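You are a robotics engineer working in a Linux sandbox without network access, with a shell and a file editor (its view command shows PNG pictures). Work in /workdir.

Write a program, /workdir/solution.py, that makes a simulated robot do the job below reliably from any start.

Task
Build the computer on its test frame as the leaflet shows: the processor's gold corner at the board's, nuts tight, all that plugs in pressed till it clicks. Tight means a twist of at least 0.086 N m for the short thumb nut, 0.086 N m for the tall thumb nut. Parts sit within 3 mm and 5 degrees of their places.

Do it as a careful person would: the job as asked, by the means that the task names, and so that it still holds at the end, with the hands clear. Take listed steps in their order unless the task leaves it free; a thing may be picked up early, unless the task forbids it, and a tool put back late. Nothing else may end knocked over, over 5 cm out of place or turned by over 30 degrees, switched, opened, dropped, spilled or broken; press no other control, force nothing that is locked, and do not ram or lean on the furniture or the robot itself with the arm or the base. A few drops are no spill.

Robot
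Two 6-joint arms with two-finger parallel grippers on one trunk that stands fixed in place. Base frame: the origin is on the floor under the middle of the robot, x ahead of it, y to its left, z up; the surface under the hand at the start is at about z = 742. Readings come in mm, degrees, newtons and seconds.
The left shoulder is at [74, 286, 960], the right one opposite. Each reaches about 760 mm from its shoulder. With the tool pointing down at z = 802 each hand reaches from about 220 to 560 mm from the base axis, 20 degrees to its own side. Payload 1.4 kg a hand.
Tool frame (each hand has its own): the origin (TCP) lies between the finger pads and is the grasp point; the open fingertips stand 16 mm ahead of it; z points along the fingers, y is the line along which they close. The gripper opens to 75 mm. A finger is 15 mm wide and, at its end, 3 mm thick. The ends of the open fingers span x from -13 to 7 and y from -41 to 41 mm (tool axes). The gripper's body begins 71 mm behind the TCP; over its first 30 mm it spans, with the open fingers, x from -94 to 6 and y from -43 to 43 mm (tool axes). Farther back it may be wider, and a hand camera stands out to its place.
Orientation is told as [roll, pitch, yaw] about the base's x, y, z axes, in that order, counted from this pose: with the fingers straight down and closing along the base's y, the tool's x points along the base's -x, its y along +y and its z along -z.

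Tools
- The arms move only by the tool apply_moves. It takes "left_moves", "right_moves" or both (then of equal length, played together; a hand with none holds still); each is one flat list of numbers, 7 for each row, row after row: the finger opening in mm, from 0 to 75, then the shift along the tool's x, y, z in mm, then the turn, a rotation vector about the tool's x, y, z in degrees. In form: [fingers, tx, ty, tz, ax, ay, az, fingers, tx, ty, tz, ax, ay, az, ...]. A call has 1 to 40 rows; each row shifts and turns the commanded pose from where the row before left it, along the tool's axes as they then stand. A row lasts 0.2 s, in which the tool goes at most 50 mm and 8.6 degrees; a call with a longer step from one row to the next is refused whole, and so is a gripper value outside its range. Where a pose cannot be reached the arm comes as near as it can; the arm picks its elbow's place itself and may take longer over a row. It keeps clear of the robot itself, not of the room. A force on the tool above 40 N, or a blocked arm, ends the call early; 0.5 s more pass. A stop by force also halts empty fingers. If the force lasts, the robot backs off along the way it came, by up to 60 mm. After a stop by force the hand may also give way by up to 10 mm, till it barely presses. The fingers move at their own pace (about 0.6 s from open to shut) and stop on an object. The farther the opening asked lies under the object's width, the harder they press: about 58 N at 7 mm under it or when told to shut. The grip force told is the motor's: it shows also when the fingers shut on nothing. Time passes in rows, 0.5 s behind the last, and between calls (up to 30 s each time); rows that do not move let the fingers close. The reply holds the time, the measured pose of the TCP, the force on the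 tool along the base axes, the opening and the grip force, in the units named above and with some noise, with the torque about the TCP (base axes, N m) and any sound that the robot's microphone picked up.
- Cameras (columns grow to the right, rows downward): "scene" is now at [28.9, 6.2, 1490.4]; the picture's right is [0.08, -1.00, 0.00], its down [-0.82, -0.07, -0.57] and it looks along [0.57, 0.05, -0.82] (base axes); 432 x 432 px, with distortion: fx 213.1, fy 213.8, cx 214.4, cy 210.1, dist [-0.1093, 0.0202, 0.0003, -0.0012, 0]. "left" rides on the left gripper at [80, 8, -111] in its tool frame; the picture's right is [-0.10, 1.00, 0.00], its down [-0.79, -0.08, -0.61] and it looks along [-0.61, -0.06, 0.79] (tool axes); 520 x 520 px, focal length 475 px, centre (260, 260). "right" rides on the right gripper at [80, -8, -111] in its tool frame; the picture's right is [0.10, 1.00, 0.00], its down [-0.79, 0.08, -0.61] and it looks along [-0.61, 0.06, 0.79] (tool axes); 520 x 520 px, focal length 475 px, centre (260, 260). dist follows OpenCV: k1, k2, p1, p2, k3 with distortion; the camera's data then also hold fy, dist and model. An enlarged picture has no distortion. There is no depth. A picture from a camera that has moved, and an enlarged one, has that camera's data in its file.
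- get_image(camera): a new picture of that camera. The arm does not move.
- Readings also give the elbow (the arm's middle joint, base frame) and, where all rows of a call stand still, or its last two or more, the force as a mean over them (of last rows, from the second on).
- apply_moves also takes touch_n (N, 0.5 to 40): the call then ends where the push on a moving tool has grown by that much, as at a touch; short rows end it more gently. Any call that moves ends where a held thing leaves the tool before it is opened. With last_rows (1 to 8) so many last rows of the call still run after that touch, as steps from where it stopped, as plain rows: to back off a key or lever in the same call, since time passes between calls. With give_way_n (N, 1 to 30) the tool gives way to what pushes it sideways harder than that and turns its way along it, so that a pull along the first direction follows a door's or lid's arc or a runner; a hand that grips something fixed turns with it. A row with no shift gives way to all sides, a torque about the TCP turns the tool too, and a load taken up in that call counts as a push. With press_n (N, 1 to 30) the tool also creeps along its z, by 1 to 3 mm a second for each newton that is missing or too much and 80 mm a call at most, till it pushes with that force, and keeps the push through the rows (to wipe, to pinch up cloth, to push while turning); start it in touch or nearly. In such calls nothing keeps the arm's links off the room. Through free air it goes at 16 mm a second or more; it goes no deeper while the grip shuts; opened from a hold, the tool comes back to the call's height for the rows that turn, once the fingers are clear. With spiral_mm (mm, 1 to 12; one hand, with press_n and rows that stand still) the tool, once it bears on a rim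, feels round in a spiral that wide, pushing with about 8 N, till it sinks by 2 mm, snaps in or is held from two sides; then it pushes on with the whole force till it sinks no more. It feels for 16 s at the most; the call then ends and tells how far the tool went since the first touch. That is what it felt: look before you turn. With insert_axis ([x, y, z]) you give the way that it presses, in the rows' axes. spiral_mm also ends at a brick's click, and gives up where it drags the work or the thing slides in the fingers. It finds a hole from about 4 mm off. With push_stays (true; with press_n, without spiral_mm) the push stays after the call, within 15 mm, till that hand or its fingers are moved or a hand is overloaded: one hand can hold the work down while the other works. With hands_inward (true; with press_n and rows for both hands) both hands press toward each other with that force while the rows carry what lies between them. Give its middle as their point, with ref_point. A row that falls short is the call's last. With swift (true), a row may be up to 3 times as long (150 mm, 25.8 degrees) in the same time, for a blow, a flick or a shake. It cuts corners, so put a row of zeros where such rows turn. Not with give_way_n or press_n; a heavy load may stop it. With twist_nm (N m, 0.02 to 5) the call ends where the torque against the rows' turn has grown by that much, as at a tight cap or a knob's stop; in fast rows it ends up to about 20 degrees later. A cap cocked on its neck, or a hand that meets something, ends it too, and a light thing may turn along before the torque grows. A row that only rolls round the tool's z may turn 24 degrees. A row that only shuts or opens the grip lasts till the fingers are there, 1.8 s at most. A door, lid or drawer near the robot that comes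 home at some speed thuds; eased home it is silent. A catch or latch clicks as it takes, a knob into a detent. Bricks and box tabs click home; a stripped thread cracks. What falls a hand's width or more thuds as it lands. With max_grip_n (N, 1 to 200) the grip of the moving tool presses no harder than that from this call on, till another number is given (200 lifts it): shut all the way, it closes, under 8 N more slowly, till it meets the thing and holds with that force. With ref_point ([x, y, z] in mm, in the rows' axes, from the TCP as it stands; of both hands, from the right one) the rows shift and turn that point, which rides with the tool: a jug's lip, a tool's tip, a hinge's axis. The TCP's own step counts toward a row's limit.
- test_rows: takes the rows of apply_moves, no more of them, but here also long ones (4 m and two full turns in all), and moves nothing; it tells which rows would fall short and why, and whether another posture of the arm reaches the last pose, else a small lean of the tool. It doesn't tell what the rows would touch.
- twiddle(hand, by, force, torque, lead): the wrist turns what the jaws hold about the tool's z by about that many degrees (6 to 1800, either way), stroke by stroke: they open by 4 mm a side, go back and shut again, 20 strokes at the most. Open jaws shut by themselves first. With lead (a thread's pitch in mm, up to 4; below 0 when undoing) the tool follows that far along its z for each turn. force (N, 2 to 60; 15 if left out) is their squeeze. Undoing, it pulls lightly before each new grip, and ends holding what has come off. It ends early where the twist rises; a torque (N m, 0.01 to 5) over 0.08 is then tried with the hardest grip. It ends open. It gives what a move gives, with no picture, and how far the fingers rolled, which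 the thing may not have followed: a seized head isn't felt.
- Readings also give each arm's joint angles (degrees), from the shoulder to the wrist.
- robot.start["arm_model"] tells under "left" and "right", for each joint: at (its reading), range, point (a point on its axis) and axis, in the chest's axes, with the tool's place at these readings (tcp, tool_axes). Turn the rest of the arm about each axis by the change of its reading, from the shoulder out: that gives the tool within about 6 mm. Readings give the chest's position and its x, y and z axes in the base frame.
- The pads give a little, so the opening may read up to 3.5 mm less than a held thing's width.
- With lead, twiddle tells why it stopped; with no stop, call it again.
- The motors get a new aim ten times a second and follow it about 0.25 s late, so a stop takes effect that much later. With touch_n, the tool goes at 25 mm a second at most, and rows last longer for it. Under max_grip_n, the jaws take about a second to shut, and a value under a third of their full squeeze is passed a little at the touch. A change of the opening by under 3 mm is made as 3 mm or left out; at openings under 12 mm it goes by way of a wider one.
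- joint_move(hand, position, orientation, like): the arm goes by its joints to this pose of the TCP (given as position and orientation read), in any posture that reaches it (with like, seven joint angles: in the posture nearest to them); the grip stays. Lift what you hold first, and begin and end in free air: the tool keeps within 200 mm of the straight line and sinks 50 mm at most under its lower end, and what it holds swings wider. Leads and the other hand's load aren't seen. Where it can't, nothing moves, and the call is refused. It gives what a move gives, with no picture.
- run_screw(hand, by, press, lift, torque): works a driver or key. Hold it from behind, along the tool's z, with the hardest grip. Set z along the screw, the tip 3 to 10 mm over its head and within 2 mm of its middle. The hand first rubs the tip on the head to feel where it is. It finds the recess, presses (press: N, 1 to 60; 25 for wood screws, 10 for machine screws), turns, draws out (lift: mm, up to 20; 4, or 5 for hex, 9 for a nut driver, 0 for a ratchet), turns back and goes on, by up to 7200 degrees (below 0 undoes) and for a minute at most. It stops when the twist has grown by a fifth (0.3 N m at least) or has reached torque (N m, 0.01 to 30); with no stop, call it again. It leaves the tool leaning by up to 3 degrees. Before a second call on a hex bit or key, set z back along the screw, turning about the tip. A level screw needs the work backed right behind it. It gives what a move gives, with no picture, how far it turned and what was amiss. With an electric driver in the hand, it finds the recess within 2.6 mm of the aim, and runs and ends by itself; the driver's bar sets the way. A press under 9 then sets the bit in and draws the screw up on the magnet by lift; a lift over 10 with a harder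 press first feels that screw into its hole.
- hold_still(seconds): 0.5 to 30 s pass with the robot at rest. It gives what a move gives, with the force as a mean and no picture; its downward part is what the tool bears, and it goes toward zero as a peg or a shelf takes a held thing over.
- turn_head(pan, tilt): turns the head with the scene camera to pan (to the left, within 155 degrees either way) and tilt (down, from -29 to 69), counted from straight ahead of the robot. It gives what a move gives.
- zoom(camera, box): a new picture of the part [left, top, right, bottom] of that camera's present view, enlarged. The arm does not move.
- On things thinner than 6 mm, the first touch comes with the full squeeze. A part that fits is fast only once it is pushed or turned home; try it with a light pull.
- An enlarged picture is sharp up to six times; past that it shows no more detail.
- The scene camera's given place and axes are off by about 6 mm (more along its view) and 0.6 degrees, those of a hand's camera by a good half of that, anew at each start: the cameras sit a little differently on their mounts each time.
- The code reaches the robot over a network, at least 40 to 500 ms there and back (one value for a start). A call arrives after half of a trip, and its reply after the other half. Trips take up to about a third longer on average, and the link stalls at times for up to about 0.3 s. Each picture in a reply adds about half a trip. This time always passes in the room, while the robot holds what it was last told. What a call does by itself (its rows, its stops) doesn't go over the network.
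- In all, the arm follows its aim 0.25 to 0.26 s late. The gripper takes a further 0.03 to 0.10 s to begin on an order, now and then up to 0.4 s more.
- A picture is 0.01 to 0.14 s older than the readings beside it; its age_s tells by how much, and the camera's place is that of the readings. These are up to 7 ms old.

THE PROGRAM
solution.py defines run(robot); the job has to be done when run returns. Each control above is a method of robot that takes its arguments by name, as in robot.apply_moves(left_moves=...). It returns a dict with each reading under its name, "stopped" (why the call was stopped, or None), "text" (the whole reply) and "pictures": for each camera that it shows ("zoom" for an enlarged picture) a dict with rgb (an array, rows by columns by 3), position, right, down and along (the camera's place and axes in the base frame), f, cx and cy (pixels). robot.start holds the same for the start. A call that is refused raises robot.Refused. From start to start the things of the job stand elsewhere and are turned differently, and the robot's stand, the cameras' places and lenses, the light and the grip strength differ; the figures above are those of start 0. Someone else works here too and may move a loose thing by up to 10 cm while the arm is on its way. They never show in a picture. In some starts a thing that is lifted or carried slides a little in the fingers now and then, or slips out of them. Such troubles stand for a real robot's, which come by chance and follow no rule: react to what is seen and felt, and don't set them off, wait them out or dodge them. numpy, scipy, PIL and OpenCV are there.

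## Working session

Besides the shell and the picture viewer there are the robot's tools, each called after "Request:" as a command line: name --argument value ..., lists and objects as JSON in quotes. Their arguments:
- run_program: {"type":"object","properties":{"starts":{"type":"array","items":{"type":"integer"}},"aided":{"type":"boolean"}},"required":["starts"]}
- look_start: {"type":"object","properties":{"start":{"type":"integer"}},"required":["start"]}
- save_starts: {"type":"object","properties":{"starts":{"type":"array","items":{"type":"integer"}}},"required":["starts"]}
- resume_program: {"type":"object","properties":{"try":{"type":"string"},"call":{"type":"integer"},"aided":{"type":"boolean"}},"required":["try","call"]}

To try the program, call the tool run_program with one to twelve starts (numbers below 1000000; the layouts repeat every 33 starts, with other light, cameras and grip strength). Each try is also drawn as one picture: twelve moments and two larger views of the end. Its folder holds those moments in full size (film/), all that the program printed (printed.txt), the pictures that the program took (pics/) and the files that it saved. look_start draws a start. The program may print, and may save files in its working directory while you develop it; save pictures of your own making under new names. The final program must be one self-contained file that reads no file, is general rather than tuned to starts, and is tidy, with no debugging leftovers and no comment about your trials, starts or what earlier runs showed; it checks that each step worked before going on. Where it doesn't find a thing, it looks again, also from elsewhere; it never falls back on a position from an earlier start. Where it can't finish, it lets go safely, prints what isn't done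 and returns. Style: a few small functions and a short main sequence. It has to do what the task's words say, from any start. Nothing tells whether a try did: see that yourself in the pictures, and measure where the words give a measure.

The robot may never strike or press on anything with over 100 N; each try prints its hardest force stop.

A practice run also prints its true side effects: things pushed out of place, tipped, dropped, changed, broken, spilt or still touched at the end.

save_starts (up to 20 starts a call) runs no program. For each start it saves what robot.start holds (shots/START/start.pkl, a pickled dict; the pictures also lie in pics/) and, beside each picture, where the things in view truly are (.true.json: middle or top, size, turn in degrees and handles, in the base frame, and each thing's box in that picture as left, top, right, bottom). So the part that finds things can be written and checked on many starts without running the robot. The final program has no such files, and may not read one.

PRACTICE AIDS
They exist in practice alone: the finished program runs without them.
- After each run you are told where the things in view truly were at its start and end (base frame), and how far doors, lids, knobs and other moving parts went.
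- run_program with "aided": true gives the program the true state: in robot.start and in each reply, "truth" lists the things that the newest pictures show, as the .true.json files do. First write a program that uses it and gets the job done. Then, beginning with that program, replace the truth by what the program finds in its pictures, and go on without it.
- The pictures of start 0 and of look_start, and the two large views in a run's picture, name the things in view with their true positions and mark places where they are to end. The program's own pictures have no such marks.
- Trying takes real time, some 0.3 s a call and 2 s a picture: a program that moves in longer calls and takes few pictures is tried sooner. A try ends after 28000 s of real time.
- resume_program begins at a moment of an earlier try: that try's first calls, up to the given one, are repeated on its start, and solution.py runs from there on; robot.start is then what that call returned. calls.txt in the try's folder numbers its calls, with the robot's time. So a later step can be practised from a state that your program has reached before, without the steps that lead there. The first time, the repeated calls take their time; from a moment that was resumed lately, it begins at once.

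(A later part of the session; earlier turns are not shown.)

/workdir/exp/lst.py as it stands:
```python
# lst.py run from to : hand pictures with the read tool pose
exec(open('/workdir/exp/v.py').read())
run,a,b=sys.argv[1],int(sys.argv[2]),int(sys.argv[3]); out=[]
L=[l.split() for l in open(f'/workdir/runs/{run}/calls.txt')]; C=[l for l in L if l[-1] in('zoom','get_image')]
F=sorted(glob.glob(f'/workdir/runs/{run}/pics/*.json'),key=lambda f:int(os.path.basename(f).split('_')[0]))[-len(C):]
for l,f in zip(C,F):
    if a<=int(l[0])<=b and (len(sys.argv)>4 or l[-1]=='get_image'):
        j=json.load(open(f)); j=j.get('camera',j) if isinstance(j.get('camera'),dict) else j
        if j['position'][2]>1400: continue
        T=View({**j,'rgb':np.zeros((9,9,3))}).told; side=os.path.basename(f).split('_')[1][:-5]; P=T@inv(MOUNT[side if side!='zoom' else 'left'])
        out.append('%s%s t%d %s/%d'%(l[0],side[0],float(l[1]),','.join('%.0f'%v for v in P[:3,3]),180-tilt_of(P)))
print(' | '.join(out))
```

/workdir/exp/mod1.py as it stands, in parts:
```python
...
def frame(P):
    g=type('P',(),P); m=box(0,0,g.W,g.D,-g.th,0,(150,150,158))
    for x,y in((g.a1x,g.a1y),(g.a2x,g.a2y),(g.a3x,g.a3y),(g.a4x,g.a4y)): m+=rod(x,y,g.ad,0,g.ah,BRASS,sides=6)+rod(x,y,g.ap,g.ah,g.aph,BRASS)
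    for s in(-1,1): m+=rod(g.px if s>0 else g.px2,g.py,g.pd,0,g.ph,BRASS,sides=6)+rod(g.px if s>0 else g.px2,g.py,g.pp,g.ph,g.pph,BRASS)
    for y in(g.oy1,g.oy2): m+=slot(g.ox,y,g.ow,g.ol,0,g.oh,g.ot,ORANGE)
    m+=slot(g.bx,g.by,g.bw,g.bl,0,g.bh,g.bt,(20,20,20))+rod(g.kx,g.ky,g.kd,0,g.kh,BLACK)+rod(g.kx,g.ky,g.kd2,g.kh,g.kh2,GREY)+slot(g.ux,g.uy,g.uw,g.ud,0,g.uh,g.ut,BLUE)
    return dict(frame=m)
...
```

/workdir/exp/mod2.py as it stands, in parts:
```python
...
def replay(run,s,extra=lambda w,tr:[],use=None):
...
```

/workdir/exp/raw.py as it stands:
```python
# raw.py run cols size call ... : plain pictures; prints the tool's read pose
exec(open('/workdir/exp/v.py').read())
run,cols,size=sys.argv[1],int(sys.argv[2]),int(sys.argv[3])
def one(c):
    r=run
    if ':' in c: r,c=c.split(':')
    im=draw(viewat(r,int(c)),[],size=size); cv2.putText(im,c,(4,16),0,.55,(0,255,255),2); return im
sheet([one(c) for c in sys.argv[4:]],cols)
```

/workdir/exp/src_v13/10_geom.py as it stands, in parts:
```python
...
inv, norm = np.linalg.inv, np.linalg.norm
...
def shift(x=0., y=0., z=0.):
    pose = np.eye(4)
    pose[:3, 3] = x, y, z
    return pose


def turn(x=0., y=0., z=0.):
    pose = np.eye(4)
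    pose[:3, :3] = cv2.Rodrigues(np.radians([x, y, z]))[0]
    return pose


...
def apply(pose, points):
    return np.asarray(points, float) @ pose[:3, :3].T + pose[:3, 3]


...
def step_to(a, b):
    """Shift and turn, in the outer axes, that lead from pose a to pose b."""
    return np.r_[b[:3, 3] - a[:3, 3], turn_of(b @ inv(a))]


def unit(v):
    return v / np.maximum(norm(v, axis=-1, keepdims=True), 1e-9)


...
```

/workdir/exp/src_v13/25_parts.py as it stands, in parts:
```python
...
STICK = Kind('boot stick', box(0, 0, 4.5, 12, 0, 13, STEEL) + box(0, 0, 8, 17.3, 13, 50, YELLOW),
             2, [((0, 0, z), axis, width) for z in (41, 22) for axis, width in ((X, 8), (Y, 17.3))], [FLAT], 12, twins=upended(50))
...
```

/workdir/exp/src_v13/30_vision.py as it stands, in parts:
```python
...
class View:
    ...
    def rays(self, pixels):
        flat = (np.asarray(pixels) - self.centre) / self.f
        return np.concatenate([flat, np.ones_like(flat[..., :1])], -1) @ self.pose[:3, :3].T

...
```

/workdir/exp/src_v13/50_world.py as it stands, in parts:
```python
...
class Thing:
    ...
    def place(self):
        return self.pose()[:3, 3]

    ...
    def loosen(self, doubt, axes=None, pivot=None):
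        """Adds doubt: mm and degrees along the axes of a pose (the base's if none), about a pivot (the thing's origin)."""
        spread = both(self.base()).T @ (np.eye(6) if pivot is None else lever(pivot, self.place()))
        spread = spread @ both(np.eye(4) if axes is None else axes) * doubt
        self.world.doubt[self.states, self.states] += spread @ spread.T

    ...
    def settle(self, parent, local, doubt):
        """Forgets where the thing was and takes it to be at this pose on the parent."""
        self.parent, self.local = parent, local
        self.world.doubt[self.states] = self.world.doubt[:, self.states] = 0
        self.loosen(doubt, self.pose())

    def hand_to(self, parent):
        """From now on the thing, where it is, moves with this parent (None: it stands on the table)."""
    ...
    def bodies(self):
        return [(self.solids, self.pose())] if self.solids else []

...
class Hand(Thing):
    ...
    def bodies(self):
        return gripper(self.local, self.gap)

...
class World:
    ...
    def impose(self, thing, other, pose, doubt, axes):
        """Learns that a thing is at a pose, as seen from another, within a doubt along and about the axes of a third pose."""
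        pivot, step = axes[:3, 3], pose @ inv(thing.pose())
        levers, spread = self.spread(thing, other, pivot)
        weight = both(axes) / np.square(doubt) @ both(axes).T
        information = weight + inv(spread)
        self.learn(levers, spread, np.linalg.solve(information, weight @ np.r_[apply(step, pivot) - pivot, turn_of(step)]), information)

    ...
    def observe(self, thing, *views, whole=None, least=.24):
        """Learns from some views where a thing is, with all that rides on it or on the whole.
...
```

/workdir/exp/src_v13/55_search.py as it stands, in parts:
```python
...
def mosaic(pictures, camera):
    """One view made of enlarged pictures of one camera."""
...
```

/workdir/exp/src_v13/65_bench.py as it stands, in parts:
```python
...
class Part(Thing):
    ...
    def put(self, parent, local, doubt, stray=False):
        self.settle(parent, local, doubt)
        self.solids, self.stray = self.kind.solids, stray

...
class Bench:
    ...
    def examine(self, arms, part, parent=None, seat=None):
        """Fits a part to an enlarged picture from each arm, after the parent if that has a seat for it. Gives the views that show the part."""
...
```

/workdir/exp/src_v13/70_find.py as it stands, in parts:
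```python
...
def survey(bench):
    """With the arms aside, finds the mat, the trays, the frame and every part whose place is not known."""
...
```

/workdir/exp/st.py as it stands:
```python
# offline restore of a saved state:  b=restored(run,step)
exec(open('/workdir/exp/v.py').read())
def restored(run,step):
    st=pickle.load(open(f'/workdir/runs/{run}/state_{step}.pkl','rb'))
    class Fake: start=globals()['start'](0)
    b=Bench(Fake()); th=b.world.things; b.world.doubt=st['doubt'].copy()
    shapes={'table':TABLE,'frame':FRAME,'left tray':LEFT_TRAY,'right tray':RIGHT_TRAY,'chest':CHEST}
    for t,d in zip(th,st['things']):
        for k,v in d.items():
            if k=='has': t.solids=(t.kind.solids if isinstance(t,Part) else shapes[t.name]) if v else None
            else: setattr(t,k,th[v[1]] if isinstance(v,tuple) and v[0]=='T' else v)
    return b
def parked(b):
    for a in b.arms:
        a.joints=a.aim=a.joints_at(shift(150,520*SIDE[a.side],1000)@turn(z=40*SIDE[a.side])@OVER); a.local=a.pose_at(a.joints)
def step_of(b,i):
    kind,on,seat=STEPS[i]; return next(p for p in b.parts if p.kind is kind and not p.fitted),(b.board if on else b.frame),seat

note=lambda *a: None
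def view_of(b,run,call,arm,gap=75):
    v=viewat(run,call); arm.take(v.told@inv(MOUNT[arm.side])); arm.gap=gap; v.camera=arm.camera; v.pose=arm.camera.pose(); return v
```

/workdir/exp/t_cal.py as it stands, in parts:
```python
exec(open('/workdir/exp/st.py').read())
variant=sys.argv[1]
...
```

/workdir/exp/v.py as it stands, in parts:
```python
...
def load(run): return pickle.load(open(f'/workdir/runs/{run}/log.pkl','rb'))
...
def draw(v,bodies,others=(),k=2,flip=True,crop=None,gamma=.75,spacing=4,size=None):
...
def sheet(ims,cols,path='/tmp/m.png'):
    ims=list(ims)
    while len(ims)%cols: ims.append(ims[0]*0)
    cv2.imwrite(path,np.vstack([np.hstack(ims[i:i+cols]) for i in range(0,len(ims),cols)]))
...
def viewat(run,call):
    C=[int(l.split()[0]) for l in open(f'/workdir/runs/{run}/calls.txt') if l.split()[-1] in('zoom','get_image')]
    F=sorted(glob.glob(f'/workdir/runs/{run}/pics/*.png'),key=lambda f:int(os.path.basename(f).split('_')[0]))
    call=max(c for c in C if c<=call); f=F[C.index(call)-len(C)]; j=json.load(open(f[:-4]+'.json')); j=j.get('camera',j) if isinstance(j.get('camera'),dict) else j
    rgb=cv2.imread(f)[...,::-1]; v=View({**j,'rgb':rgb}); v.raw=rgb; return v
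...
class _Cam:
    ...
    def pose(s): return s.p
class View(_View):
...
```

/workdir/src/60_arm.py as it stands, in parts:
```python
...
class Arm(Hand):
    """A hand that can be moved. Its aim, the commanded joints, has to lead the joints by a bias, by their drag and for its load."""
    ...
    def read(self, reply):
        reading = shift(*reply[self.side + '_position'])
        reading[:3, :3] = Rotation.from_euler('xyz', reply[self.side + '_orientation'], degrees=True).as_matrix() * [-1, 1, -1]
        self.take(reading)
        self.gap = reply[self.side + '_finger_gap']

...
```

View /tmp/m.png

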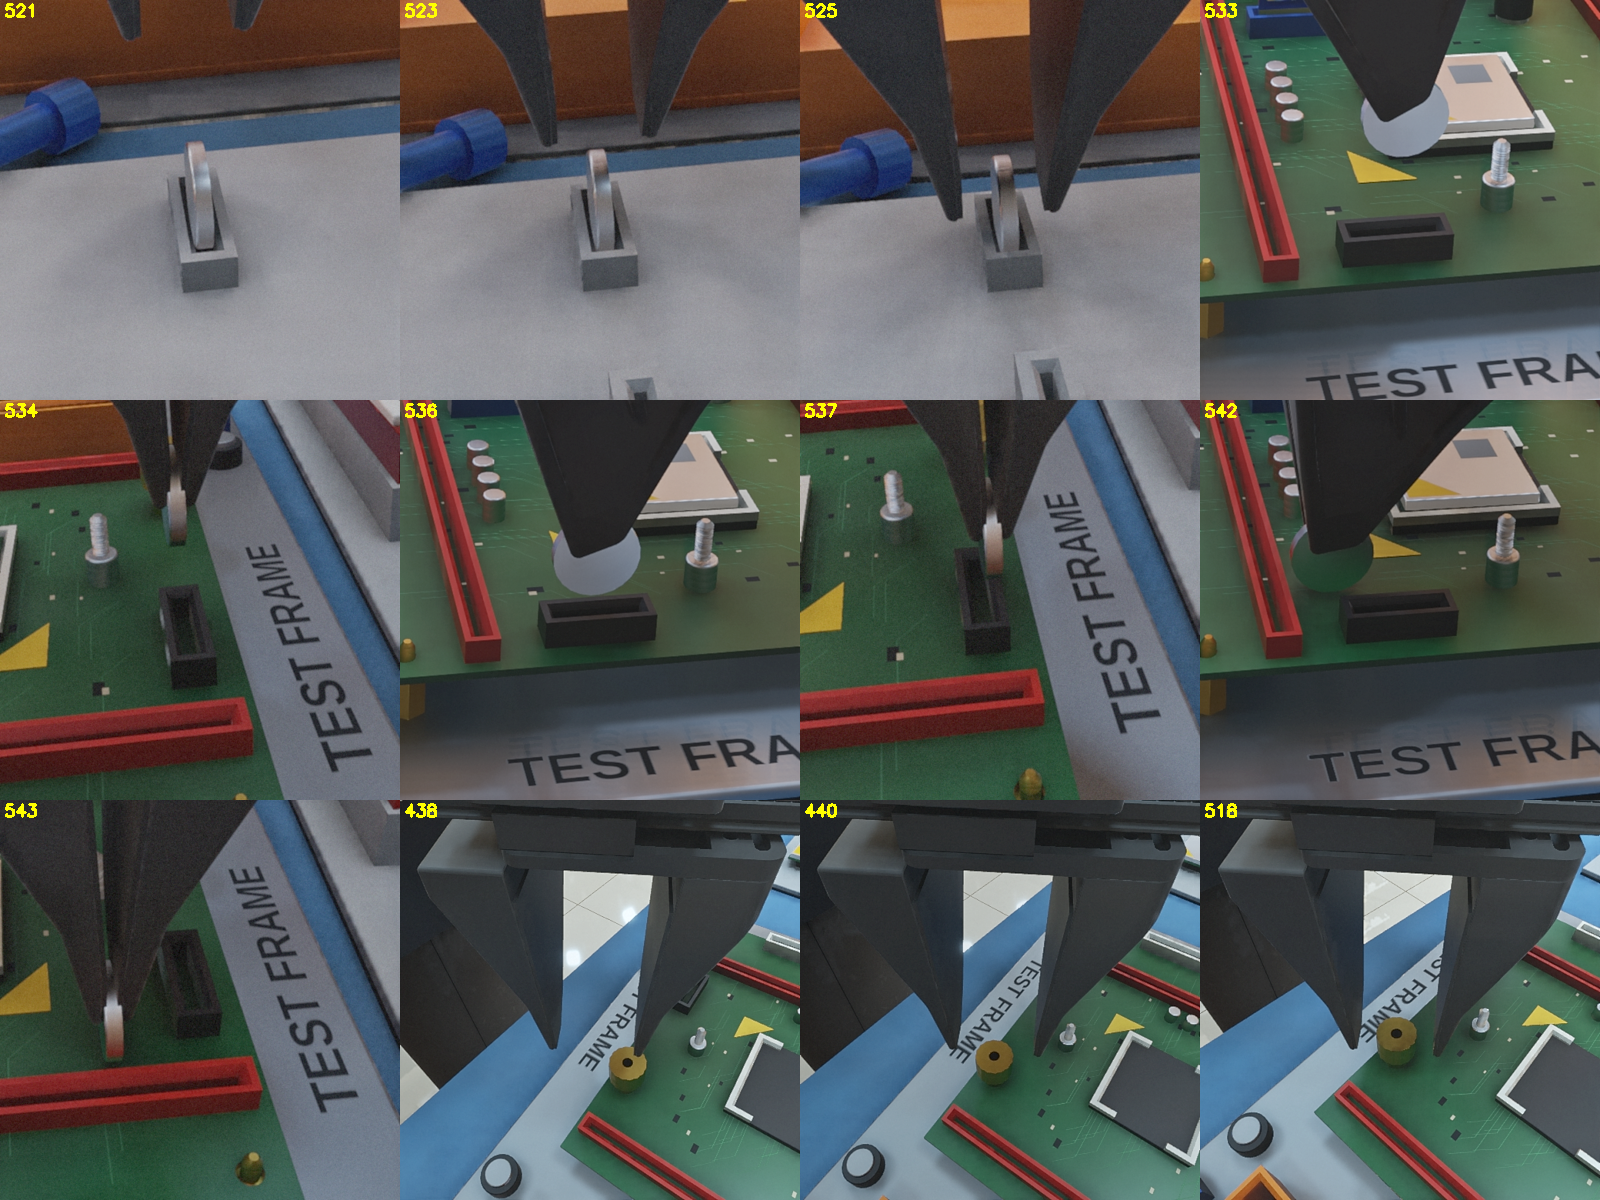

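```bash
cd /workdir; sed -n '1236,1392p' runs/039_start21/calls.txt | awk '{printf "%s:%d%s ", $1,$2,substr($4,1,1)}'; echo; sed -n '286,360p' runs/039_start31/calls.txt | awk '{printf "%s:%d%s ", $1,$2,substr($4,1,1)}'; echo;  sed -n '400,428p' runs/039_start29/calls.txt | awk '{printf "%s:%.1f%s ", $1,$2,substr($4,1,1)}'; echo; for f in $(grep -l "out of reach" runs/03[1-8]_*/trace.txt); do echo == $f; grep -v "~" $f | grep -m1 -B7 -A7 "out of reach" | sed 's/left joints allow.*\]//; s/approached as far as the arm can//' | cut -c1-230; done; python exp/lst.py 039_start21 1236 1300 z; python exp/lst.py 039_start31 320 356 z
```

```text
1236:2470a 1237:2472a 1238:2477a 1239:2477g 1240:2478z 1241:2479a 1242:2479z 1243:2481a 1244:2481z 1245:2482a 1246:2484a 1247:2485a 1248:2493a 1249:2493g 1250:2500a 1251:2500g 1252:2502z 1253:2502z 1254:2505a 1255:2506z 1256:2506z 1257:2509a 1258:2510a 1259:2511a 1260:2512j 1261:2513a 1262:2532a 1263:2541a 1264:2542a 1265:2542z 1266:2544a 1267:2550a 1268:2552a 1269:2552z 1270:2552z 1271:2554a 1272:2556a 1273:2563a 1274:2564a 1275:2573a 1276:2573z 1277:2581a 1278:2583a 1279:2583z 1280:2584z 1281:2585a 1282:2588a 1283:2595a 1284:2596a 1285:2602a 1286:2602z 1287:2603z 1288:2603z 1289:2604z 1290:2604z 1291:2604z 1292:2605z 1293:2605z 1294:2605z 1295:2606z 1296:2606z 1297:2607z 1298:2613a 1299:2613g 1300:2620a 1301:2620g 1302:2628a 1303:2628g 1304:2639a 1305:2645a 1306:2645z 1307:2647a 1308:2654a 1309:2656a 1310:2656z 1311:2656z 1312:2658a 1313:2660a 1314:2668a 1315:2669a 1316:2679a 1317:2679z 1318:2686a 1319:2687a 1320:2688z 1321:2688z 1322:2690a 1323:2692a 1324:2698a 1325:2699a 1326:2701a 1327:2713a 1328:2713z 1329:2721a 1330:2723a 1331:2723z 1332:2724z 1333:2725a 1334:2728a 1335:2735a 1336:2736a 1337:2742a 1338:2742z 1339:2743z 1340:2743z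 1341:2744z 1342:2744z 1343:2744z 1344:2745z 1345:2745z 1346:2745z 1347:2746z 1348:2746z 1349:2747z 1350:2754a 1351:2755g 1352:2764a 1353:2764g 1354:2770a 1355:2771g 1356:2781a 1357:2787a 1358:2787z 1359:2789a 1360:2797a 1361:2798a 1362:2799z 1363:2799z 1364:2801a 1365:2803a 1366:2810a 1367:2811a 1368:2820a 1369:2820z 1370:2828a 1371:2830a 1372:2830z 1373:2831z 1374:2832a 1375:2835a 1376:2842a 1377:2843a 1378:2852a 1379:2852z 1380:2860a 1381:2862a 1382:2862z 1383:2863z 1384:2864a 1385:2867a 1386:2874a 1387:2880a 1388:2887a 1389:2887g 1390:2888z 1391:2896a 1392:2896g 
286:600a 287:602a 288:603a 289:610a 290:610g 291:611z 292:616a 293:616g 294:616z 295:622a 296:628a 297:628g 298:629z 299:630a 300:630z 301:632a 302:632z 303:633a 304:634a 305:635a 306:637a 307:638a 308:639a 309:640a 310:645a 311:645z 312:645z 313:646z 314:646z 315:646z 316:647z 317:647z 318:647z 319:648z 320:648z 321:648z 322:649z 323:655a 324:655g 325:656z 326:662a 327:662g 328:663z 329:674a 330:674z 331:674z 332:674z 333:675z 334:675z 335:676z 336:676z 337:676z 338:677z 339:677z 340:677z 341:678z 342:683z 343:684z 344:684z 345:684z 346:685z 347:685z 348:685z 349:686z 350:686z 351:686z 352:687z 353:687z 354:702a 355:703a 356:703g 357:704z 358:712a 359:712g 360:713z 
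400:815.0a 401:818.9a 402:820.1a 403:823.4a 404:827.2a 405:828.5a 406:830.1a 407:833.1a 408:837.0a 409:837.1g 410:838.8a 411:840.6a 412:843.6a 413:847.5a 414:848.7a 415:849.9a 416:851.3a 417:853.4a 418:854.6a 419:855.6a 420:857.8a 421:858.6a 422:859.7a 423:860.9a 424:867.2a 425:867.3z 426:867.5z 427:867.7z 428:867.9z 
== runs/032_start35/trace.txt
225 t555    . apply r n6 p[303.8 -89.1 792.8] F[ 4.1  2.6 -1.7] g29.9 right joints allow a turn about the tool's z of: [230.0, -10.0]
226 t556    . apply r n3 p[304.1 -89.8 833.3] F[-1.2 -0.3 -2.6] g29.9 right joints allow a turn about the tool's z of: [230.0, -10.0]
226 t556 STEP 2 short thumb nut
226 t556 STATE 2
227 t566    . apply r n40 p[ 155.3 -521.1 1000.2] F[ 2.7 -3.5  2.2] g29.9 right joints allow a turn about the tool's z of: [150.0, -100.0]
228 t567    . apply r n2 p[ 155.2 -521.  1000.2] F[ 1.8 -0.2  0.1] g29.9 right joints allow a turn about the tool's z of: [150.0, -100.0]
229 t571    . apply l n15 p[213.8 335.1 823. ] F[ 4.   2.7 -0.7] g74.8 
232 t578    . apply l n25 p[211.8 296.9 845. ] F[-0.4 -0.3  0.8] g74.8 left hand out of reach, : row 24 (row 24: the arm would meet the robot's body; short by 15.0 mm and 0.0 degrees) 
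232 t578 TROUBLE a pose was out of reach
233 t580    . apply l n1 p[211.8 297.  845.2] F[0.1 0.2 0.3] g74.8 
234 t581    . apply r n1 p[ 155.  -521.1 1000.4] F[ 0.4  0.3 -0.2] g29.9 right joints allow a turn about the tool's z of: [150.0, -100.0]
235 t582    . apply l n3 p[211.7 298.5 894.9] F[ 1.4 -0.8 -1.7] g74.8 
236 t583    . joint l n0 p[211.7 298.2 894.8] F[ 0.  -0.6  1.3] g74.8
237 t589    . apply l n24 p[ 148.3  520.6 1000.6] F[ 0.1 -1.1 -2.4] g74.8 
250 t602    . apply l n16 p[209.9 322.6 818.7] F[-0.1  0.5  0.2] g74.8 
== runs/032_start39/trace.txt
589 t1203    . apply l n6 p[ 311.5 -139.   796.4] F[ 3.2 -9.   3.3] g2.0 
589 t1203   pecked [-0.7  0.7  4.3  0.1  0.1 -0.3] [0.6 1. ]
591 t1203   off [-0.7  0.1  4.  -0.1 -4.  -0.4]
592 t1206    . apply l n4 p[ 310.9 -139.   795.3] F[ 0.4 -1.5  7.4] g2.0 
592 t1206   pressed 6 [-1.   0.2 -0.7] [ 0.4 -1.5  7.4]
593 t1207    . apply l n4 p[ 309.8 -139.1  794.2] F[-3.5  4.9 10.7] g2.0 
593 t1207   pressed 11 [-2.2  0.3 -1.8] [-3.5  4.9 10.7]
594 t1208    . apply l n4 p[ 310.1 -138.9  793.3] F[-1.9  2.6 13.5] g2.0 left hand out of reach, : row 3 (row 3: the arm would meet the robot's body; short by 4.0 mm and 1.0 degrees) 
594 t1208   pressed 16 [-1.9  0.4 -2.7] [-1.9  2.6 13.5]
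595 t1210    . apply l n4 p[ 309.9 -140.2  795.6] F[-3.6 10.  -1.6] g2.0 
597 t1210   off [-0.1 -0.4  3.5 -0.1 -7.9 -0.5]
598 t1213    . apply l n7 p[ 315.7 -138.7  797.2] F[-7.5 12.1  0.1] g2.0 
598 t1213   pecked [ 0.6  1.4  4.4  0.3 -0.   0.1] [0.4 1.4]
600 t1213   off [-0.2  0.   4.5  0.2  0.5  0.3]
601 t1216    . apply l n4 p[ 313.8 -140.   796.4] F[ 0.7 -0.8  4.4] g2.0 
== runs/032_start43/trace.txt
77 t205    . apply l n4 p[358.3 257.1 770.1] F[10.8 -1.1  0.6] g8.5 r n4 p[373.8  78.  772. ] F[13.   6.9 -0.2] g14.0 
78 t206    . apply l n4 p[339.8 259.  769.9] F[10.8 -1.7 -0.3] g8.5 r n4 p[356.   78.7 771.3] F[ 8.7  1.5 -0.3] g14.0 
78 t206   lag [-3.8  0.6  0. ] [-0.7 -1.5  0. ] [-9.1  1.   0. ] [-8.  -0.2  0. ]
79 t208    . apply l n4 p[344.8 257.4 771. ] F[ 4.6 -1.1  1. ] g8.5 
80 t209    . apply l n1 p[341.  257.8 770.8] F[ 0.   0.5 -0.1] g20.5 
81 t211    . apply r n4 p[360.5  77.3 771.8] F[-3.7 -5.9 -0.6] g13.9 right joints allow a turn about the tool's z of: [60.0, -180.0]
82 t212    . apply r n1 p[358.2  77.3 771.3] F[-0.6 -0.3  0. ] g25.9 right joints allow a turn about the tool's z of: [60.0, -180.0]
83 t214    . apply l n5 p[338.9 260.5 818.3] F[ 0.6 -0.5 -1.8] g20.5 left hand out of reach, : row 5 (row 5: the arm would meet the other arm; short by 13.0 mm and 0.0 degrees) 
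84 t215    . joint l n0 p[338.8 260.7 818.1] F[0.6 0.  0.4] g20.5
86 t217    . apply r n5 p[358.6  77.1 831.8] F[ 1.9  3.1 -0.7] g25.9 right joints allow a turn about the tool's z of: [60.0, -180.0]
87 t217 STEP 0 main board
87 t217 STATE 0
87 t217 way [('left', np.float64(44.7), array([12. , -3.5, 18. ]), 25)] 6.09 [423.5 195.8 764.1]
88 t230    . apply r n37 p[ 148.7 -519.7 1000.9] F[ 2.1 -1.6  0.7] g25.9 right joints allow a turn about the tool's z of: [150.0, -100.0]
89 t236    . apply l n23 p[607.5 412.7 814.3] F[2.4 0.8 1.3] g55.5 
== runs/034_start35/trace.txt
315 t751    . apply r n1 p[ 153.1 -518.9  999.4] F[-0.4  0.6 -0.2] g29.9 right joints allow a turn about the tool's z of: [150.0, -100.0]
316 t753    . apply l n3 p[198.8 320.5 811.8] F[ 0.6 -1.5 -3.7] g15.0 
317 t759    . apply l n28 p[ 150.4  519.8 1000. ] F[ 0.8  0.3 -1.1] g15.0 
330 t773    . apply l n19 p[200.9 317.6 817. ] F[0.2 0.8 3.1] g74.5 
333 t781    . apply l n29 p[237.5 246.8 844.6] F[-1.   1.5  0.1] g74.5 
335 t781 shove 4.57 25
336 t805    . apply l n1 p[238.  247.3 843.9] F[-0.9  1.1  0.2] g39.4 
337 t810    . apply l n19 p[194.4 315.2 836. ] F[-3.4  1.   2.9] g39.4 left hand out of reach, : row 19 (row 19: the arm would meet the robot's body; short by 12.0 mm and 0.0 degrees) 
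337 t810 TROUBLE a pose was out of reach
338 t811    . apply l n1 p[194.4 315.3 835.8] F[-0.2  0.3  1.5] g39.4 
339 t812    . apply r n1 p[ 153.  -518.9  999.3] F[0.6 0.1 0.2] g29.9 right joints allow a turn about the tool's z of: [150.0, -100.0]
340 t814    . apply l n3 p[195.1 314.9 887.6] F[-0.5 -0.1 -0.7] g39.4 
341 t815    . joint l n0 p[195.3 315.2 887.4] F[ 2.1  0.6 -0.3] g39.4
342 t819    . apply l n16 p[ 151.7  519.7 1001.3] F[-0.4 -0.4 -0.5] g39.4 
355 t835    . apply l n27 p[389.3  12.  996.4] F[-2.6  1.1 -1.4] g74.5 
== runs/034_start42/trace.txt
364 t754   stroke True False [-0.7 -0.6 -1.3 -0.5  0.4  0.1] 14.8
365 t758    . apply l n16 p[343.8  35.4 792.7] F[-3.1  4.1  0.9] g29.6 
366 t759    . apply l n1 p[344.2  34.2 793. ] F[-1.1  1.4 -0.2] g29.6 
367 t760    . apply l n1 p[344.4  33.7 793. ] F[-1.8  3.3  0. ] g14.1 
368 t762    . apply l n3 p[344.4  33.8 793. ] F[ 2.7 -2.4  1.5] g13.7 
369 t765    . apply l n13 p[347.2  36.6 792.3] F[-7.3  6.4  2.9] g14.1 
369 t765   stroke True False [-1.3 -1.  -1.4 -0.1  0.7  2.3] 14.1
370 t767    . apply l n16 p[348.1  36.4 792.6] F[-0.5  0.9  0.3] g30.0 left hand out of reach, : row 1 (row 1: the arm can't take that pose from this posture; short by 0.0 mm and 3.0 degrees) 
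370 t767 TROUBLE a pose was out of reach
371 t768    . apply l n1 p[348.1  36.4 792.6] F[ 0.1 -0.4 -0.6] g30.0 
372 t769    . apply r n1 p[ 148.  -521.5  999.2] F[-0.1  0.  -0.6] g74.9 right joints allow a turn about the tool's z of: [150.0, -90.0]
373 t770    . apply l n3 p[348.5  37.3 834. ] F[-1.  -0.2 -1.8] g30.0 
374 t771    . joint l n0 p[348.5  36.9 833.4] F[-1.5  0.5 -0.2] g30.0
375 t780    . apply l n40 p[149.2 519.7 999.9] F[0.5 2.2 0.1] g30.0 
376 t780    . apply l n1 p[149.2 519.7 999.9] F[1.  1.4 0.2] g30.0 
1239l t2477 436,125,844/6 | 1240z t2478 436,125,844/6 | 1242z t2479 434,126,822/13 | 1244z t2481 431,123,786/12 | 1249l t2493 279,-183,825/8 | 1251r t2500 282,-326,843/54 | 1252z t2502 283,-326,843/54 | 1253z t2502 279,-183,826/8 | 1255z t2506 282,-326,843/54 | 1256z t2506 265,-184,804/8 | 1265z t2542 440,30,923/41 | 1269z t2552 414,-31,952/73 | 1270z t2552 440,31,923/41 | 1276z t2573 442,31,922/41 | 1279z t2583 418,-30,958/63 | 1280z t2584 442,31,922/41 | 1299r t2613 287,-188,951/30
324l t655 305,458,814/2 | 325z t656 305,458,814/2 | 327l t662 331,440,807/19 | 328z t663 331,440,807/19 | 356r t703 344,-46,822/1
```

```bash
cd /workdir; grep -v "~" runs/034_start42/trace.txt | grep -m1 -B12 -A3 "out of reach" | cut -c1-330; python exp/raw.py 039_start21 4 400 1244 1252 1253 1255 1256 1265 1269 1270 039_start31:298 039_start31:302 039_start31:325 039_start31:327
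```

```text
360 t744   stroke False False [-0.3 -0.8 -0.3 -0.4  0.4  0.2] 13.7
361 t748    . apply l n16 p[344.5  33.9 794.3] F[ 2.9 -2.4  0.2] g29.6 left joints allow a turn about the tool's z of: [220.0, -10.0]
362 t749    . apply l n1 p[345.   34.1 793.6] F[0.5 0.  0.5] g14.8 left joints allow a turn about the tool's z of: [220.0, -10.0]
363 t751    . apply l n3 p[344.6  34.2 793.3] F[-0.9  0.6  0.8] g14.8 left joints allow a turn about the tool's z of: [200.0, -40.0]
364 t754    . apply l n13 p[347.9  37.  792.4] F[-1.6  1.5  1.6] g14.8 left joints allow a turn about the tool's z of: [10.0, -230.0]
364 t754   stroke True False [-0.7 -0.6 -1.3 -0.5  0.4  0.1] 14.8
365 t758    . apply l n16 p[343.8  35.4 792.7] F[-3.1  4.1  0.9] g29.6 left joints allow a turn about the tool's z of: [220.0, -10.0]
366 t759    . apply l n1 p[344.2  34.2 793. ] F[-1.1  1.4 -0.2] g29.6 left joints allow a turn about the tool's z of: [230.0, -10.0]
367 t760    . apply l n1 p[344.4  33.7 793. ] F[-1.8  3.3  0. ] g14.1 left joints allow a turn about the tool's z of: [230.0, -10.0]
368 t762    . apply l n3 p[344.4  33.8 793. ] F[ 2.7 -2.4  1.5] g13.7 left joints allow a turn about the tool's z of: [200.0, -40.0]
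369 t765    . apply l n13 p[347.2  36.6 792.3] F[-7.3  6.4  2.9] g14.1 left joints allow a turn about the tool's z of: [10.0, -230.0]
369 t765   stroke True False [-1.3 -1.  -1.4 -0.1  0.7  2.3] 14.1
370 t767    . apply l n16 p[348.1  36.4 792.6] F[-0.5  0.9  0.3] g30.0 left hand out of reach, approached as far as the arm can: row 1 (row 1: the arm can't take that pose from this posture; short by 0.0 mm and 3.0 degrees) left joints allow a turn about the tool's z of: [10.0, -220.0]
370 t767 TROUBLE a pose was out of reach
371 t768    . apply l n1 p[348.1  36.4 792.6] F[ 0.1 -0.4 -0.6] g30.0 left joints allow a turn about the tool's z of: [10.0, -220.0]
372 t769    . apply r n1 p[ 148.  -521.5  999.2] F[-0.1  0.  -0.6] g74.9 right joints allow a turn about the tool's z of: [150.0, -90.0]
```

View /tmp/m.png

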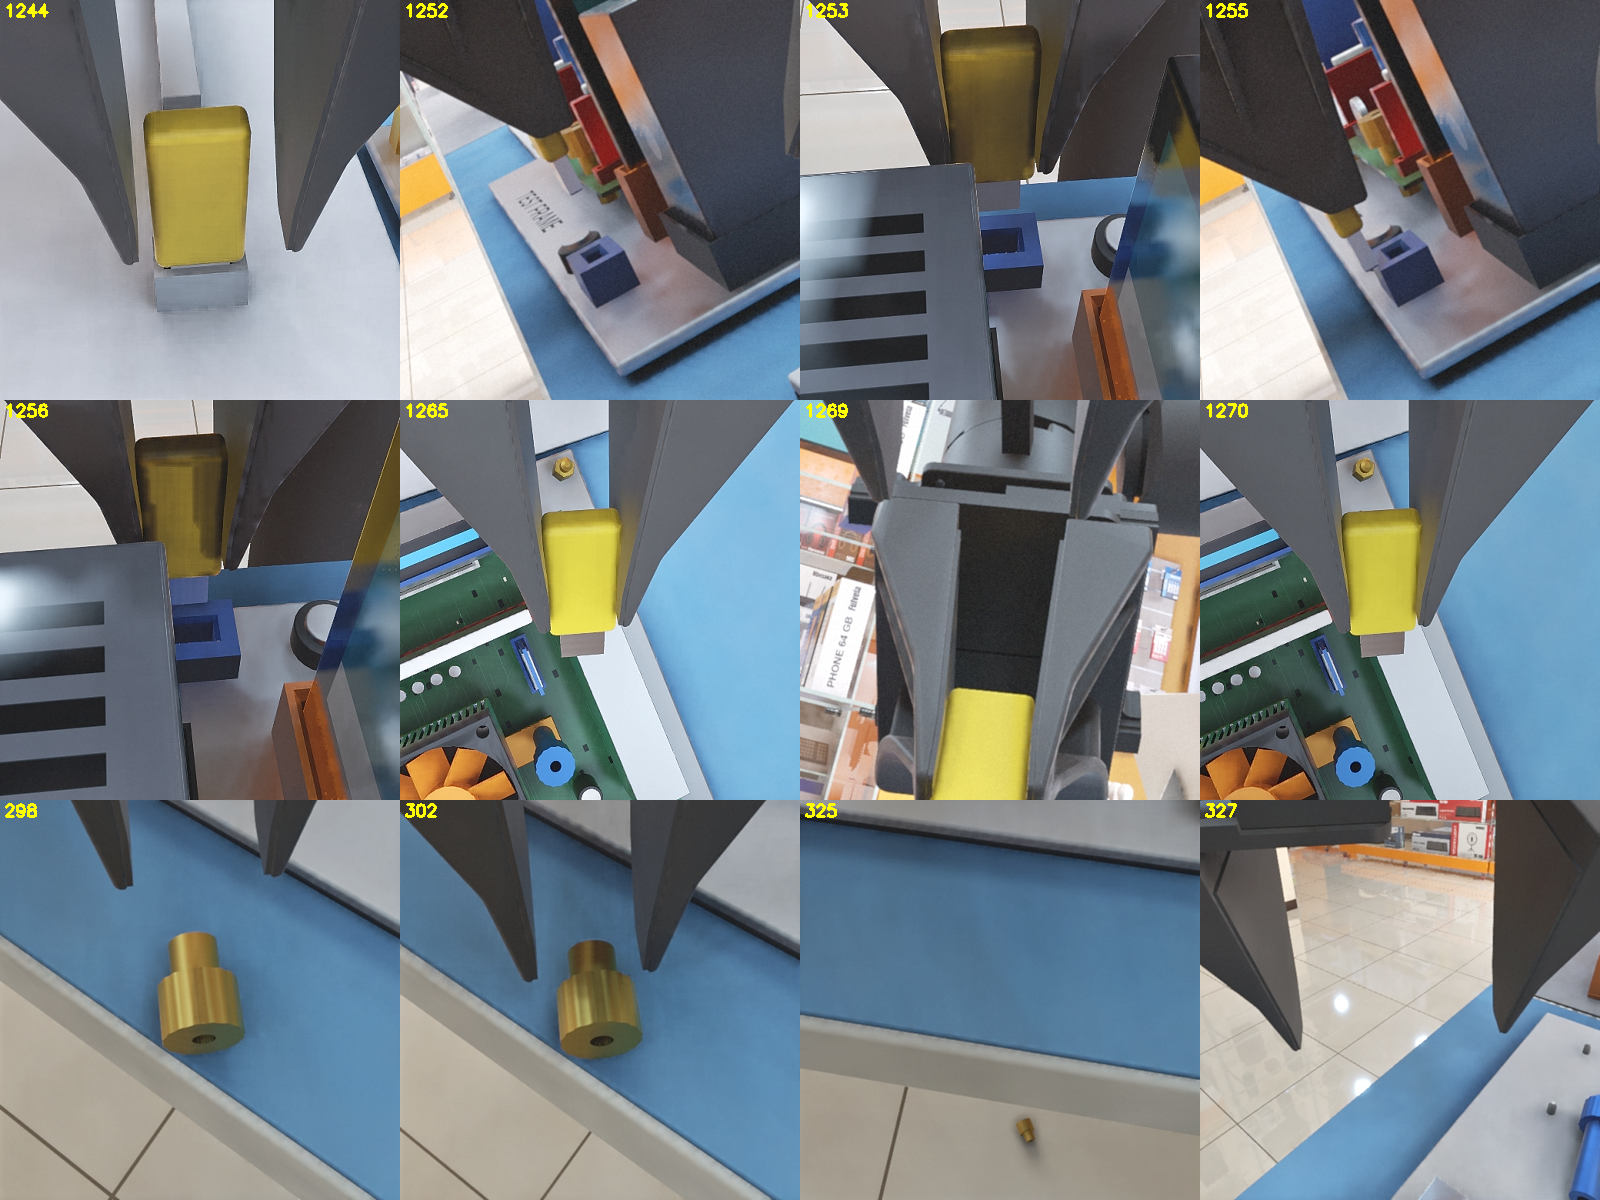

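```bash
cd /workdir; cat > exp/replay.py <<'E'
# semi-replay of a run without a trace:  b=rebuilt(run,(x,y,yaw) of the frame's middle,step,call)
exec(open('/workdir/exp/st.py').read())
def listing(run):
    L=[l.split() for l in open(f'/workdir/runs/{run}/calls.txt')]; C=[int(l[0]) for l in L if l[-1] in('zoom','get_image')]
    F=sorted(glob.glob(f'/workdir/runs/{run}/pics/*.png'),key=lambda f:int(os.path.basename(f).split('_')[0]))[-len(C):]
    return dict(zip(C,F))
def pic(f):
    j=json.load(open(f[:-4]+'.json')); j=j.get('camera',j) if isinstance(j.get('camera'),dict) else j
    return {**j,'rgb':np.ascontiguousarray(cv2.imread(f)[...,::-1])}
def rebuilt(run,end,step,call,n=14):
    class Fake: start=globals()['start'](0)
    b=Bench(Fake()); P=listing(run); b.head.settle(None,View(pic(P[2])).told,(5,5,8,.6,.6,.6))
    wide=[(c,b.arms['right' in f]) for c,f in P.items() if 'left' in f or 'right' in f]
    b.overview=lambda: mosaic([pic(P[c]) for c in P if 2<c<wide[0][0]],b.head)
    keep=globals()['spot'],Arm.park; globals()['spot']=lambda *a,**k:0; Arm.park=lambda s:0; survey(b); globals()['spot'],Arm.park=keep
    def look(c,a,gap):
        b.picture=lambda arm: view_of(b,run,c,arm,gap)
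        try: b.look(a)
        except Trouble as t: print(c,t)
    for c,a in wide[:6]: look(c,a,75)
    b.frame.settle(None,shift(end[0],end[1],749.6)@turn(z=end[2])@shift(-1.4),(7,7,.5,.05,.05,1))
    for a in b.arms: a.checks=9
    for i in range(step):
        p,parent,seat=step_of(b,i); p.put(parent,seat,(.5,.5,.2,.05,.05,.25)); p.fitted=True
    for c,a in [w for w in wide if w[0]<=call][-n:]: look(c,a,20)
    return b
def overlay(v,things,size=400):
    v.pose=v.camera.pose(); return draw(v,[x for t in things for x in t.bodies()],[],size=size,spacing=6)
E
cat > /tmp/r27.py <<'E'
exec(open('/workdir/exp/replay.py').read())
run='039_start27'; b=rebuilt(run,(420,-90,0),6,520); L,R=b.arms; part,parent,seat=step_of(b,6); ims=[]
for c in (521,523,525):
    v=view_of(b,run,c,L,15); print(c,b.world.observe(part,v),b.world.merits)
L.gap=2; part.hand_to(L); part.loosen((.8,2,.8,3,1,3),L.pose(),L.place()); t=inv(part.local); print(t)
y=np.sign(t[0,1])*X; z=unit(t[:3,2]*[0,1,1]); t[:3,:3]=np.c_[np.cross(y,z),y,z]; t[0,3]=0
b.world.impose(part,L,L.pose()@inv(t),(50,.15,50,.4,50,.4),L.pose()@shift(z=8)); L.load=part; g=part.local
part.loosen((.5,.1,.5,.3,1,.3),L.pose(),L.place())
for c,a,gap in ((530,L,2),(532,R,75)):
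    b.picture=lambda arm: view_of(b,run,c,arm,gap); b.look(a)
for cs in ((533,534),(536,537),(542,543)):
    V={R:view_of(b,run,cs[0],R,75),L:view_of(b,run,cs[1],L,2)}; b.picture=lambda arm,p: V[arm]
    s=b.examine([R,L],part,parent,seat); print(cs,len(s),b.world.merits,'in hand',step_to(g,part.local),'off',step_to(seat,inv(parent.pose())@part.pose()),L.joints)
    ims+=[overlay(v,[part,parent,L]) for v in V.values()]
sheet(ims,3)
E
OMP_NUM_THREADS=1 python /tmp/r27.py & cat > /tmp/r21.py <<'E'
exec(open('/workdir/exp/replay.py').read())
run='039_start21'; b=rebuilt(run,(379,-73,-89.5),17,1239); L,R=b.arms; part,parent,seat=step_of(b,17); ims=[]
for c in (1240,1242,1244):
    v=view_of(b,run,c,L,28.3); print(c,b.world.observe(part,v),b.world.merits)
L.gap=16; part.hand_to(L); part.loosen((.8,2,.8,3,1,3),L.pose(),L.place()); t=inv(part.local)
y=np.sign(t[1,1])*Y; z=unit(t[:3,2]*[1,0,1]); t[:3,:3]=np.c_[np.cross(y,z),y,z]; t[1,3]=0
b.world.impose(part,L,L.pose()@inv(t),(50,.15,50,.4,50,.4),L.pose()@shift(z=8)); L.load=part; g=part.local
part.loosen((.5,.1,.5,.3,1,.3),L.pose(),L.place())
for c,a,gap in ((1249,L,16),(1251,R,75)):
    b.picture=lambda arm: view_of(b,run,c,arm,gap); b.look(a)
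for cs in ((1252,1253),(1255,1256),(0,1265),(1269,1270)):
    V={a:view_of(b,run,c,a,gp) for a,c,gp in zip((R,L),cs,(75 if cs[0]<1260 else 19,16)) if c}; b.picture=lambda arm,p: V[arm]
    s=b.examine(list(V),part,*((parent,seat) if cs[1]<1260 else ())); print(cs,len(s),b.world.merits,'in hand',step_to(g,part.local),'off',step_to(seat,inv(parent.pose())@part.pose()),L.joints)
    ims+=[overlay(v,[part,parent,L]) for v in V.values()]
sheet(ims,4,'/tmp/n.png')
E
OMP_NUM_THREADS=1 python /tmp/r21.py > /tmp/r21.txt 2>&1; wait; cat /tmp/r21.txt; grep -h "~ .* boot stick" runs/038_*/trace.txt | awk '{printf "%s/%s ", $7, $8}' | sed 's/\/\[[^ ]*//g' | cut -c1-1200
```

```text
521 [True] [0.6]
523 [True] [0.56]
525 [True] [0.48]
[[-0.   -1.    0.   -0.82]
 [-0.87  0.    0.5  -8.98]
 [-0.5  -0.   -0.87 26.33]
 [ 0.    0.    0.    1.  ]]
(533, 534) 2 [0.62 0.45] in hand [ 0.96 -0.08 -1.3   0.08  0.39  0.09] off [  0.64   1.23  26.05   1.22  -0.38 179.94] [ 62.02  60.38  49.14  53.9  115.68  60.88]
(536, 537) 2 [0.61 0.37] in hand [ 1.02 -0.07 -1.42  0.07  0.36  0.11] off [ -3.66  -1.83  12.91  16.39  -0.43 179.05] [ 59.25  72.16  27.44  68.25 106.73  59.76]
(542, 543) 2 [0.34 0.54] in hand [ 1.02 -0.08 -1.5   0.05  0.32  0.12] off [ -16.15   18.46    0.41  -33.05    0.54 -176.65] [56.01 74.48 25.76 73.2  97.45 58.07]
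1240 [True] [0.45]
1242 [True] [0.48]
1244 [True] [0.45]
(1252, 1253) 2 [0.36 0.39] in hand [ 0.32 -0.18 -1.79  0.22  0.74  0.06] off [   0.64    3.41   33.34   -0.34   -0.21 -179.66] [  67.28   65.42   38.3    75.49   81.16 -109.55]
(1255, 1256) 2 [0.34 0.37] in hand [-0.14 -0.28 -1.96  0.37  0.32  0.3 ] off [   0.59   -9.33   12.31    0.04    0.17 -179.9 ] [  68.88   62.78   48.39   67.3    81.6  -107.93]
(0, 1265) 1 [0.63] in hand [-1.89 -0.26  1.33  0.75  1.22  0.29] off [-182.42  156.94  132.02  -32.2   -33.48   65.31] [17.74 35.79 86.86 47.51 49.85 92.64]
(1269, 1270) 2 [0.71 0.66] in hand [-1.97 -0.25  1.47  0.74  1.25  0.14] off [-183.17  157.17  131.98  -32.43  -33.32   65.67] [17.71 35.76 86.9  47.51 49.85 92.65]
0.41 0.32 0.33 0.47/0.37 0.47/0.48 0.39/0.36 0.43/0.40 0.43/0.45 0.47 0.51 0.50 0.46/0.34 0.41/0.36 0.35/0.44 0.35 0.38 0.42 0.41/0.47 0.43/0.44 0.38/0.46 0.42 0.44 0.42 0.52/0.55 0.41/0.48 0.38/0.45 0.45/0.50 0.66 0.59 0.70 0.56 0.39 0.47 0.50 0.50 0.49 0.42/0.47 0.39/0.46 0.36/0.50 0.59/0.32! 0.58/0.33! 0.63/0.32 0.65 0.74 0.73 0.55 0.43 0.49 0.39 0.38 0.41 0.44/0.37 0.43/0.43 0.34/0.44 0.63/0.40 0.62/0.33! 0.64/0.31 0.49 0.51 0.52 0.48/0.36 0.78/0.35 0.76/0.38 0.33 0.39 0.44 0.59/0.42 0.53/0.40 0.47/0.45 
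```

View /tmp/n.png

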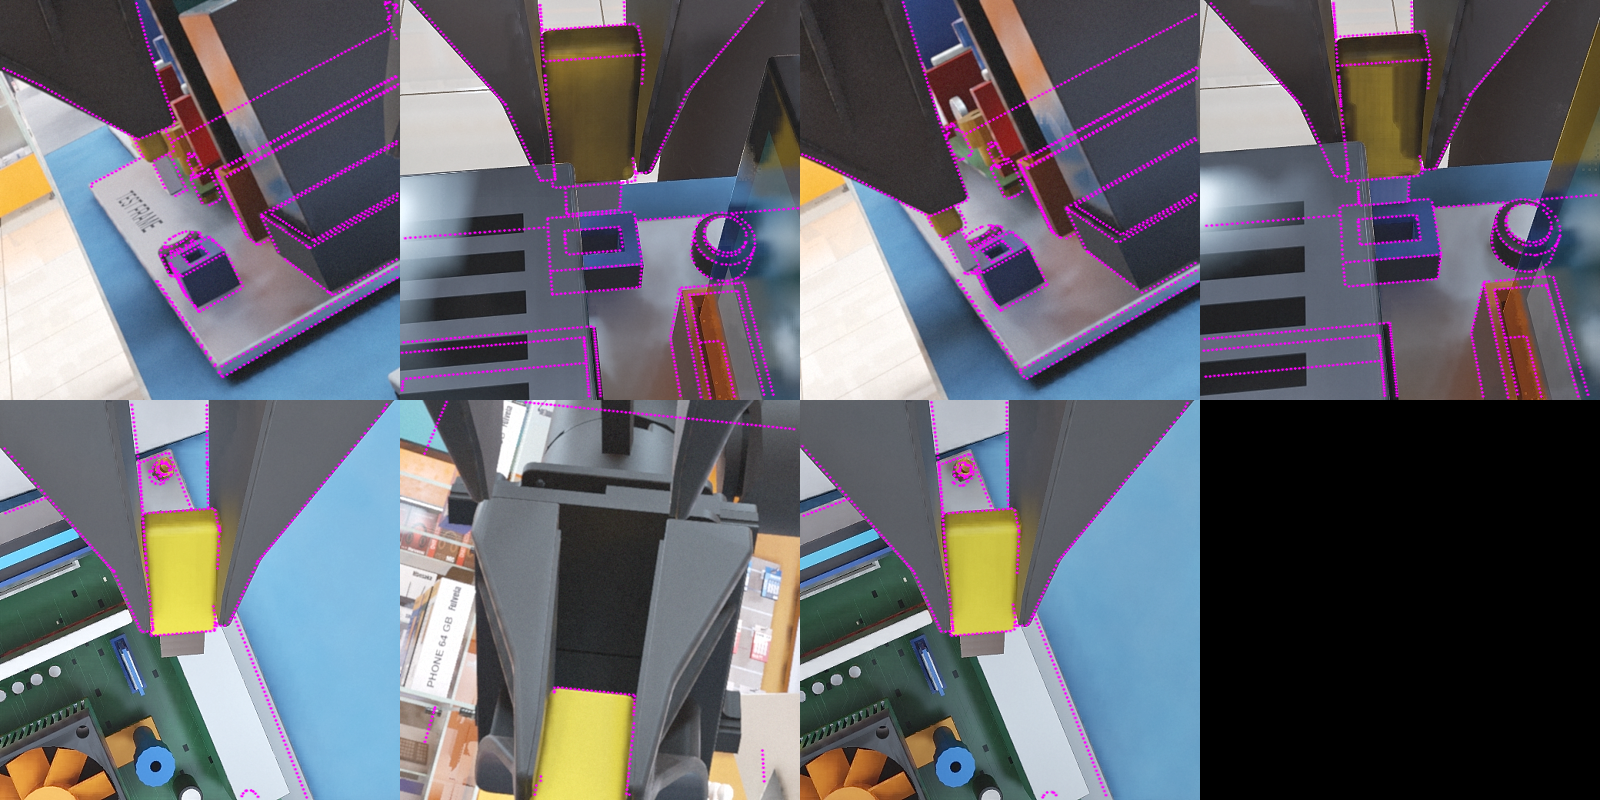

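```bash
cd /workdir; cat >> /tmp/r21.py <<'E'
ims=[]
for cs in ((1252,1253),(1255,1256),(1269,1270),(1279,1280),(1310,1311),(1320,1321),(1331,1332),(1362,1363)):
    V=[view_of(b,run,c,a,gp) for a,c,gp in zip((R,L),cs,(28,16))]
    A=np.zeros((3,3)); B=0
    for v in V:
        d=unit(v.rays(v.size/2)); M=np.eye(3)-np.outer(d,d); A+=M; B=B+M@v.pose[:3,3]
    print(cs,'believed',apply(inv(L.pose()),np.linalg.solve(A,B)),'replay',apply(part.local,STICK.middle),[(round(v.f),(260-v.centre*475/v.f).round()) for v in V])
    if cs[0]>1270: ims+=[overlay(v,[part,L,R],320) for v in V]
sheet(ims,5)
E
python /tmp/r21.py | tail -n 8
```

```text
(1252, 1253) believed [ 2.41 -1.06 38.58] replay [-4.09  0.09 12.86] [(1284, array([149.,  83.])), (907, array([114.,  46.]))]
(1255, 1256) believed [13.3  -2.   18.74] replay [-4.09  0.09 12.86] [(1359, array([155.,  85.])), (835, array([95., 30.]))]
(1269, 1270) believed [ 18.13  -0.2  -17.51] replay [-4.09  0.09 12.86] [(1285, array([166.,  71.])), (720, array([69., 51.]))]
(1279, 1280) believed [ 17.88  -0.57 -17.12] replay [-4.09  0.09 12.86] [(1303, array([171.,  82.])), (720, array([69., 51.]))]
(1310, 1311) believed [ 17.6   -0.66 -16.7 ] replay [-4.09  0.09 12.86] [(1284, array([168.,  68.])), (720, array([69., 51.]))]
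(1320, 1321) believed [ 21.02  -0.36 -21.96] replay [-4.09  0.09 12.86] [(1314, array([174., 108.])), (720, array([69., 51.]))]
(1331, 1332) believed [ 17.59  -0.76 -16.68] replay [-4.09  0.09 12.86] [(1293, array([169.,  67.])), (720, array([69., 51.]))]
(1362, 1363) believed [ 17.45  -0.09 -16.45] replay [-4.09  0.09 12.86] [(1279, array([167.,  63.])), (720, array([69., 51.]))]
```

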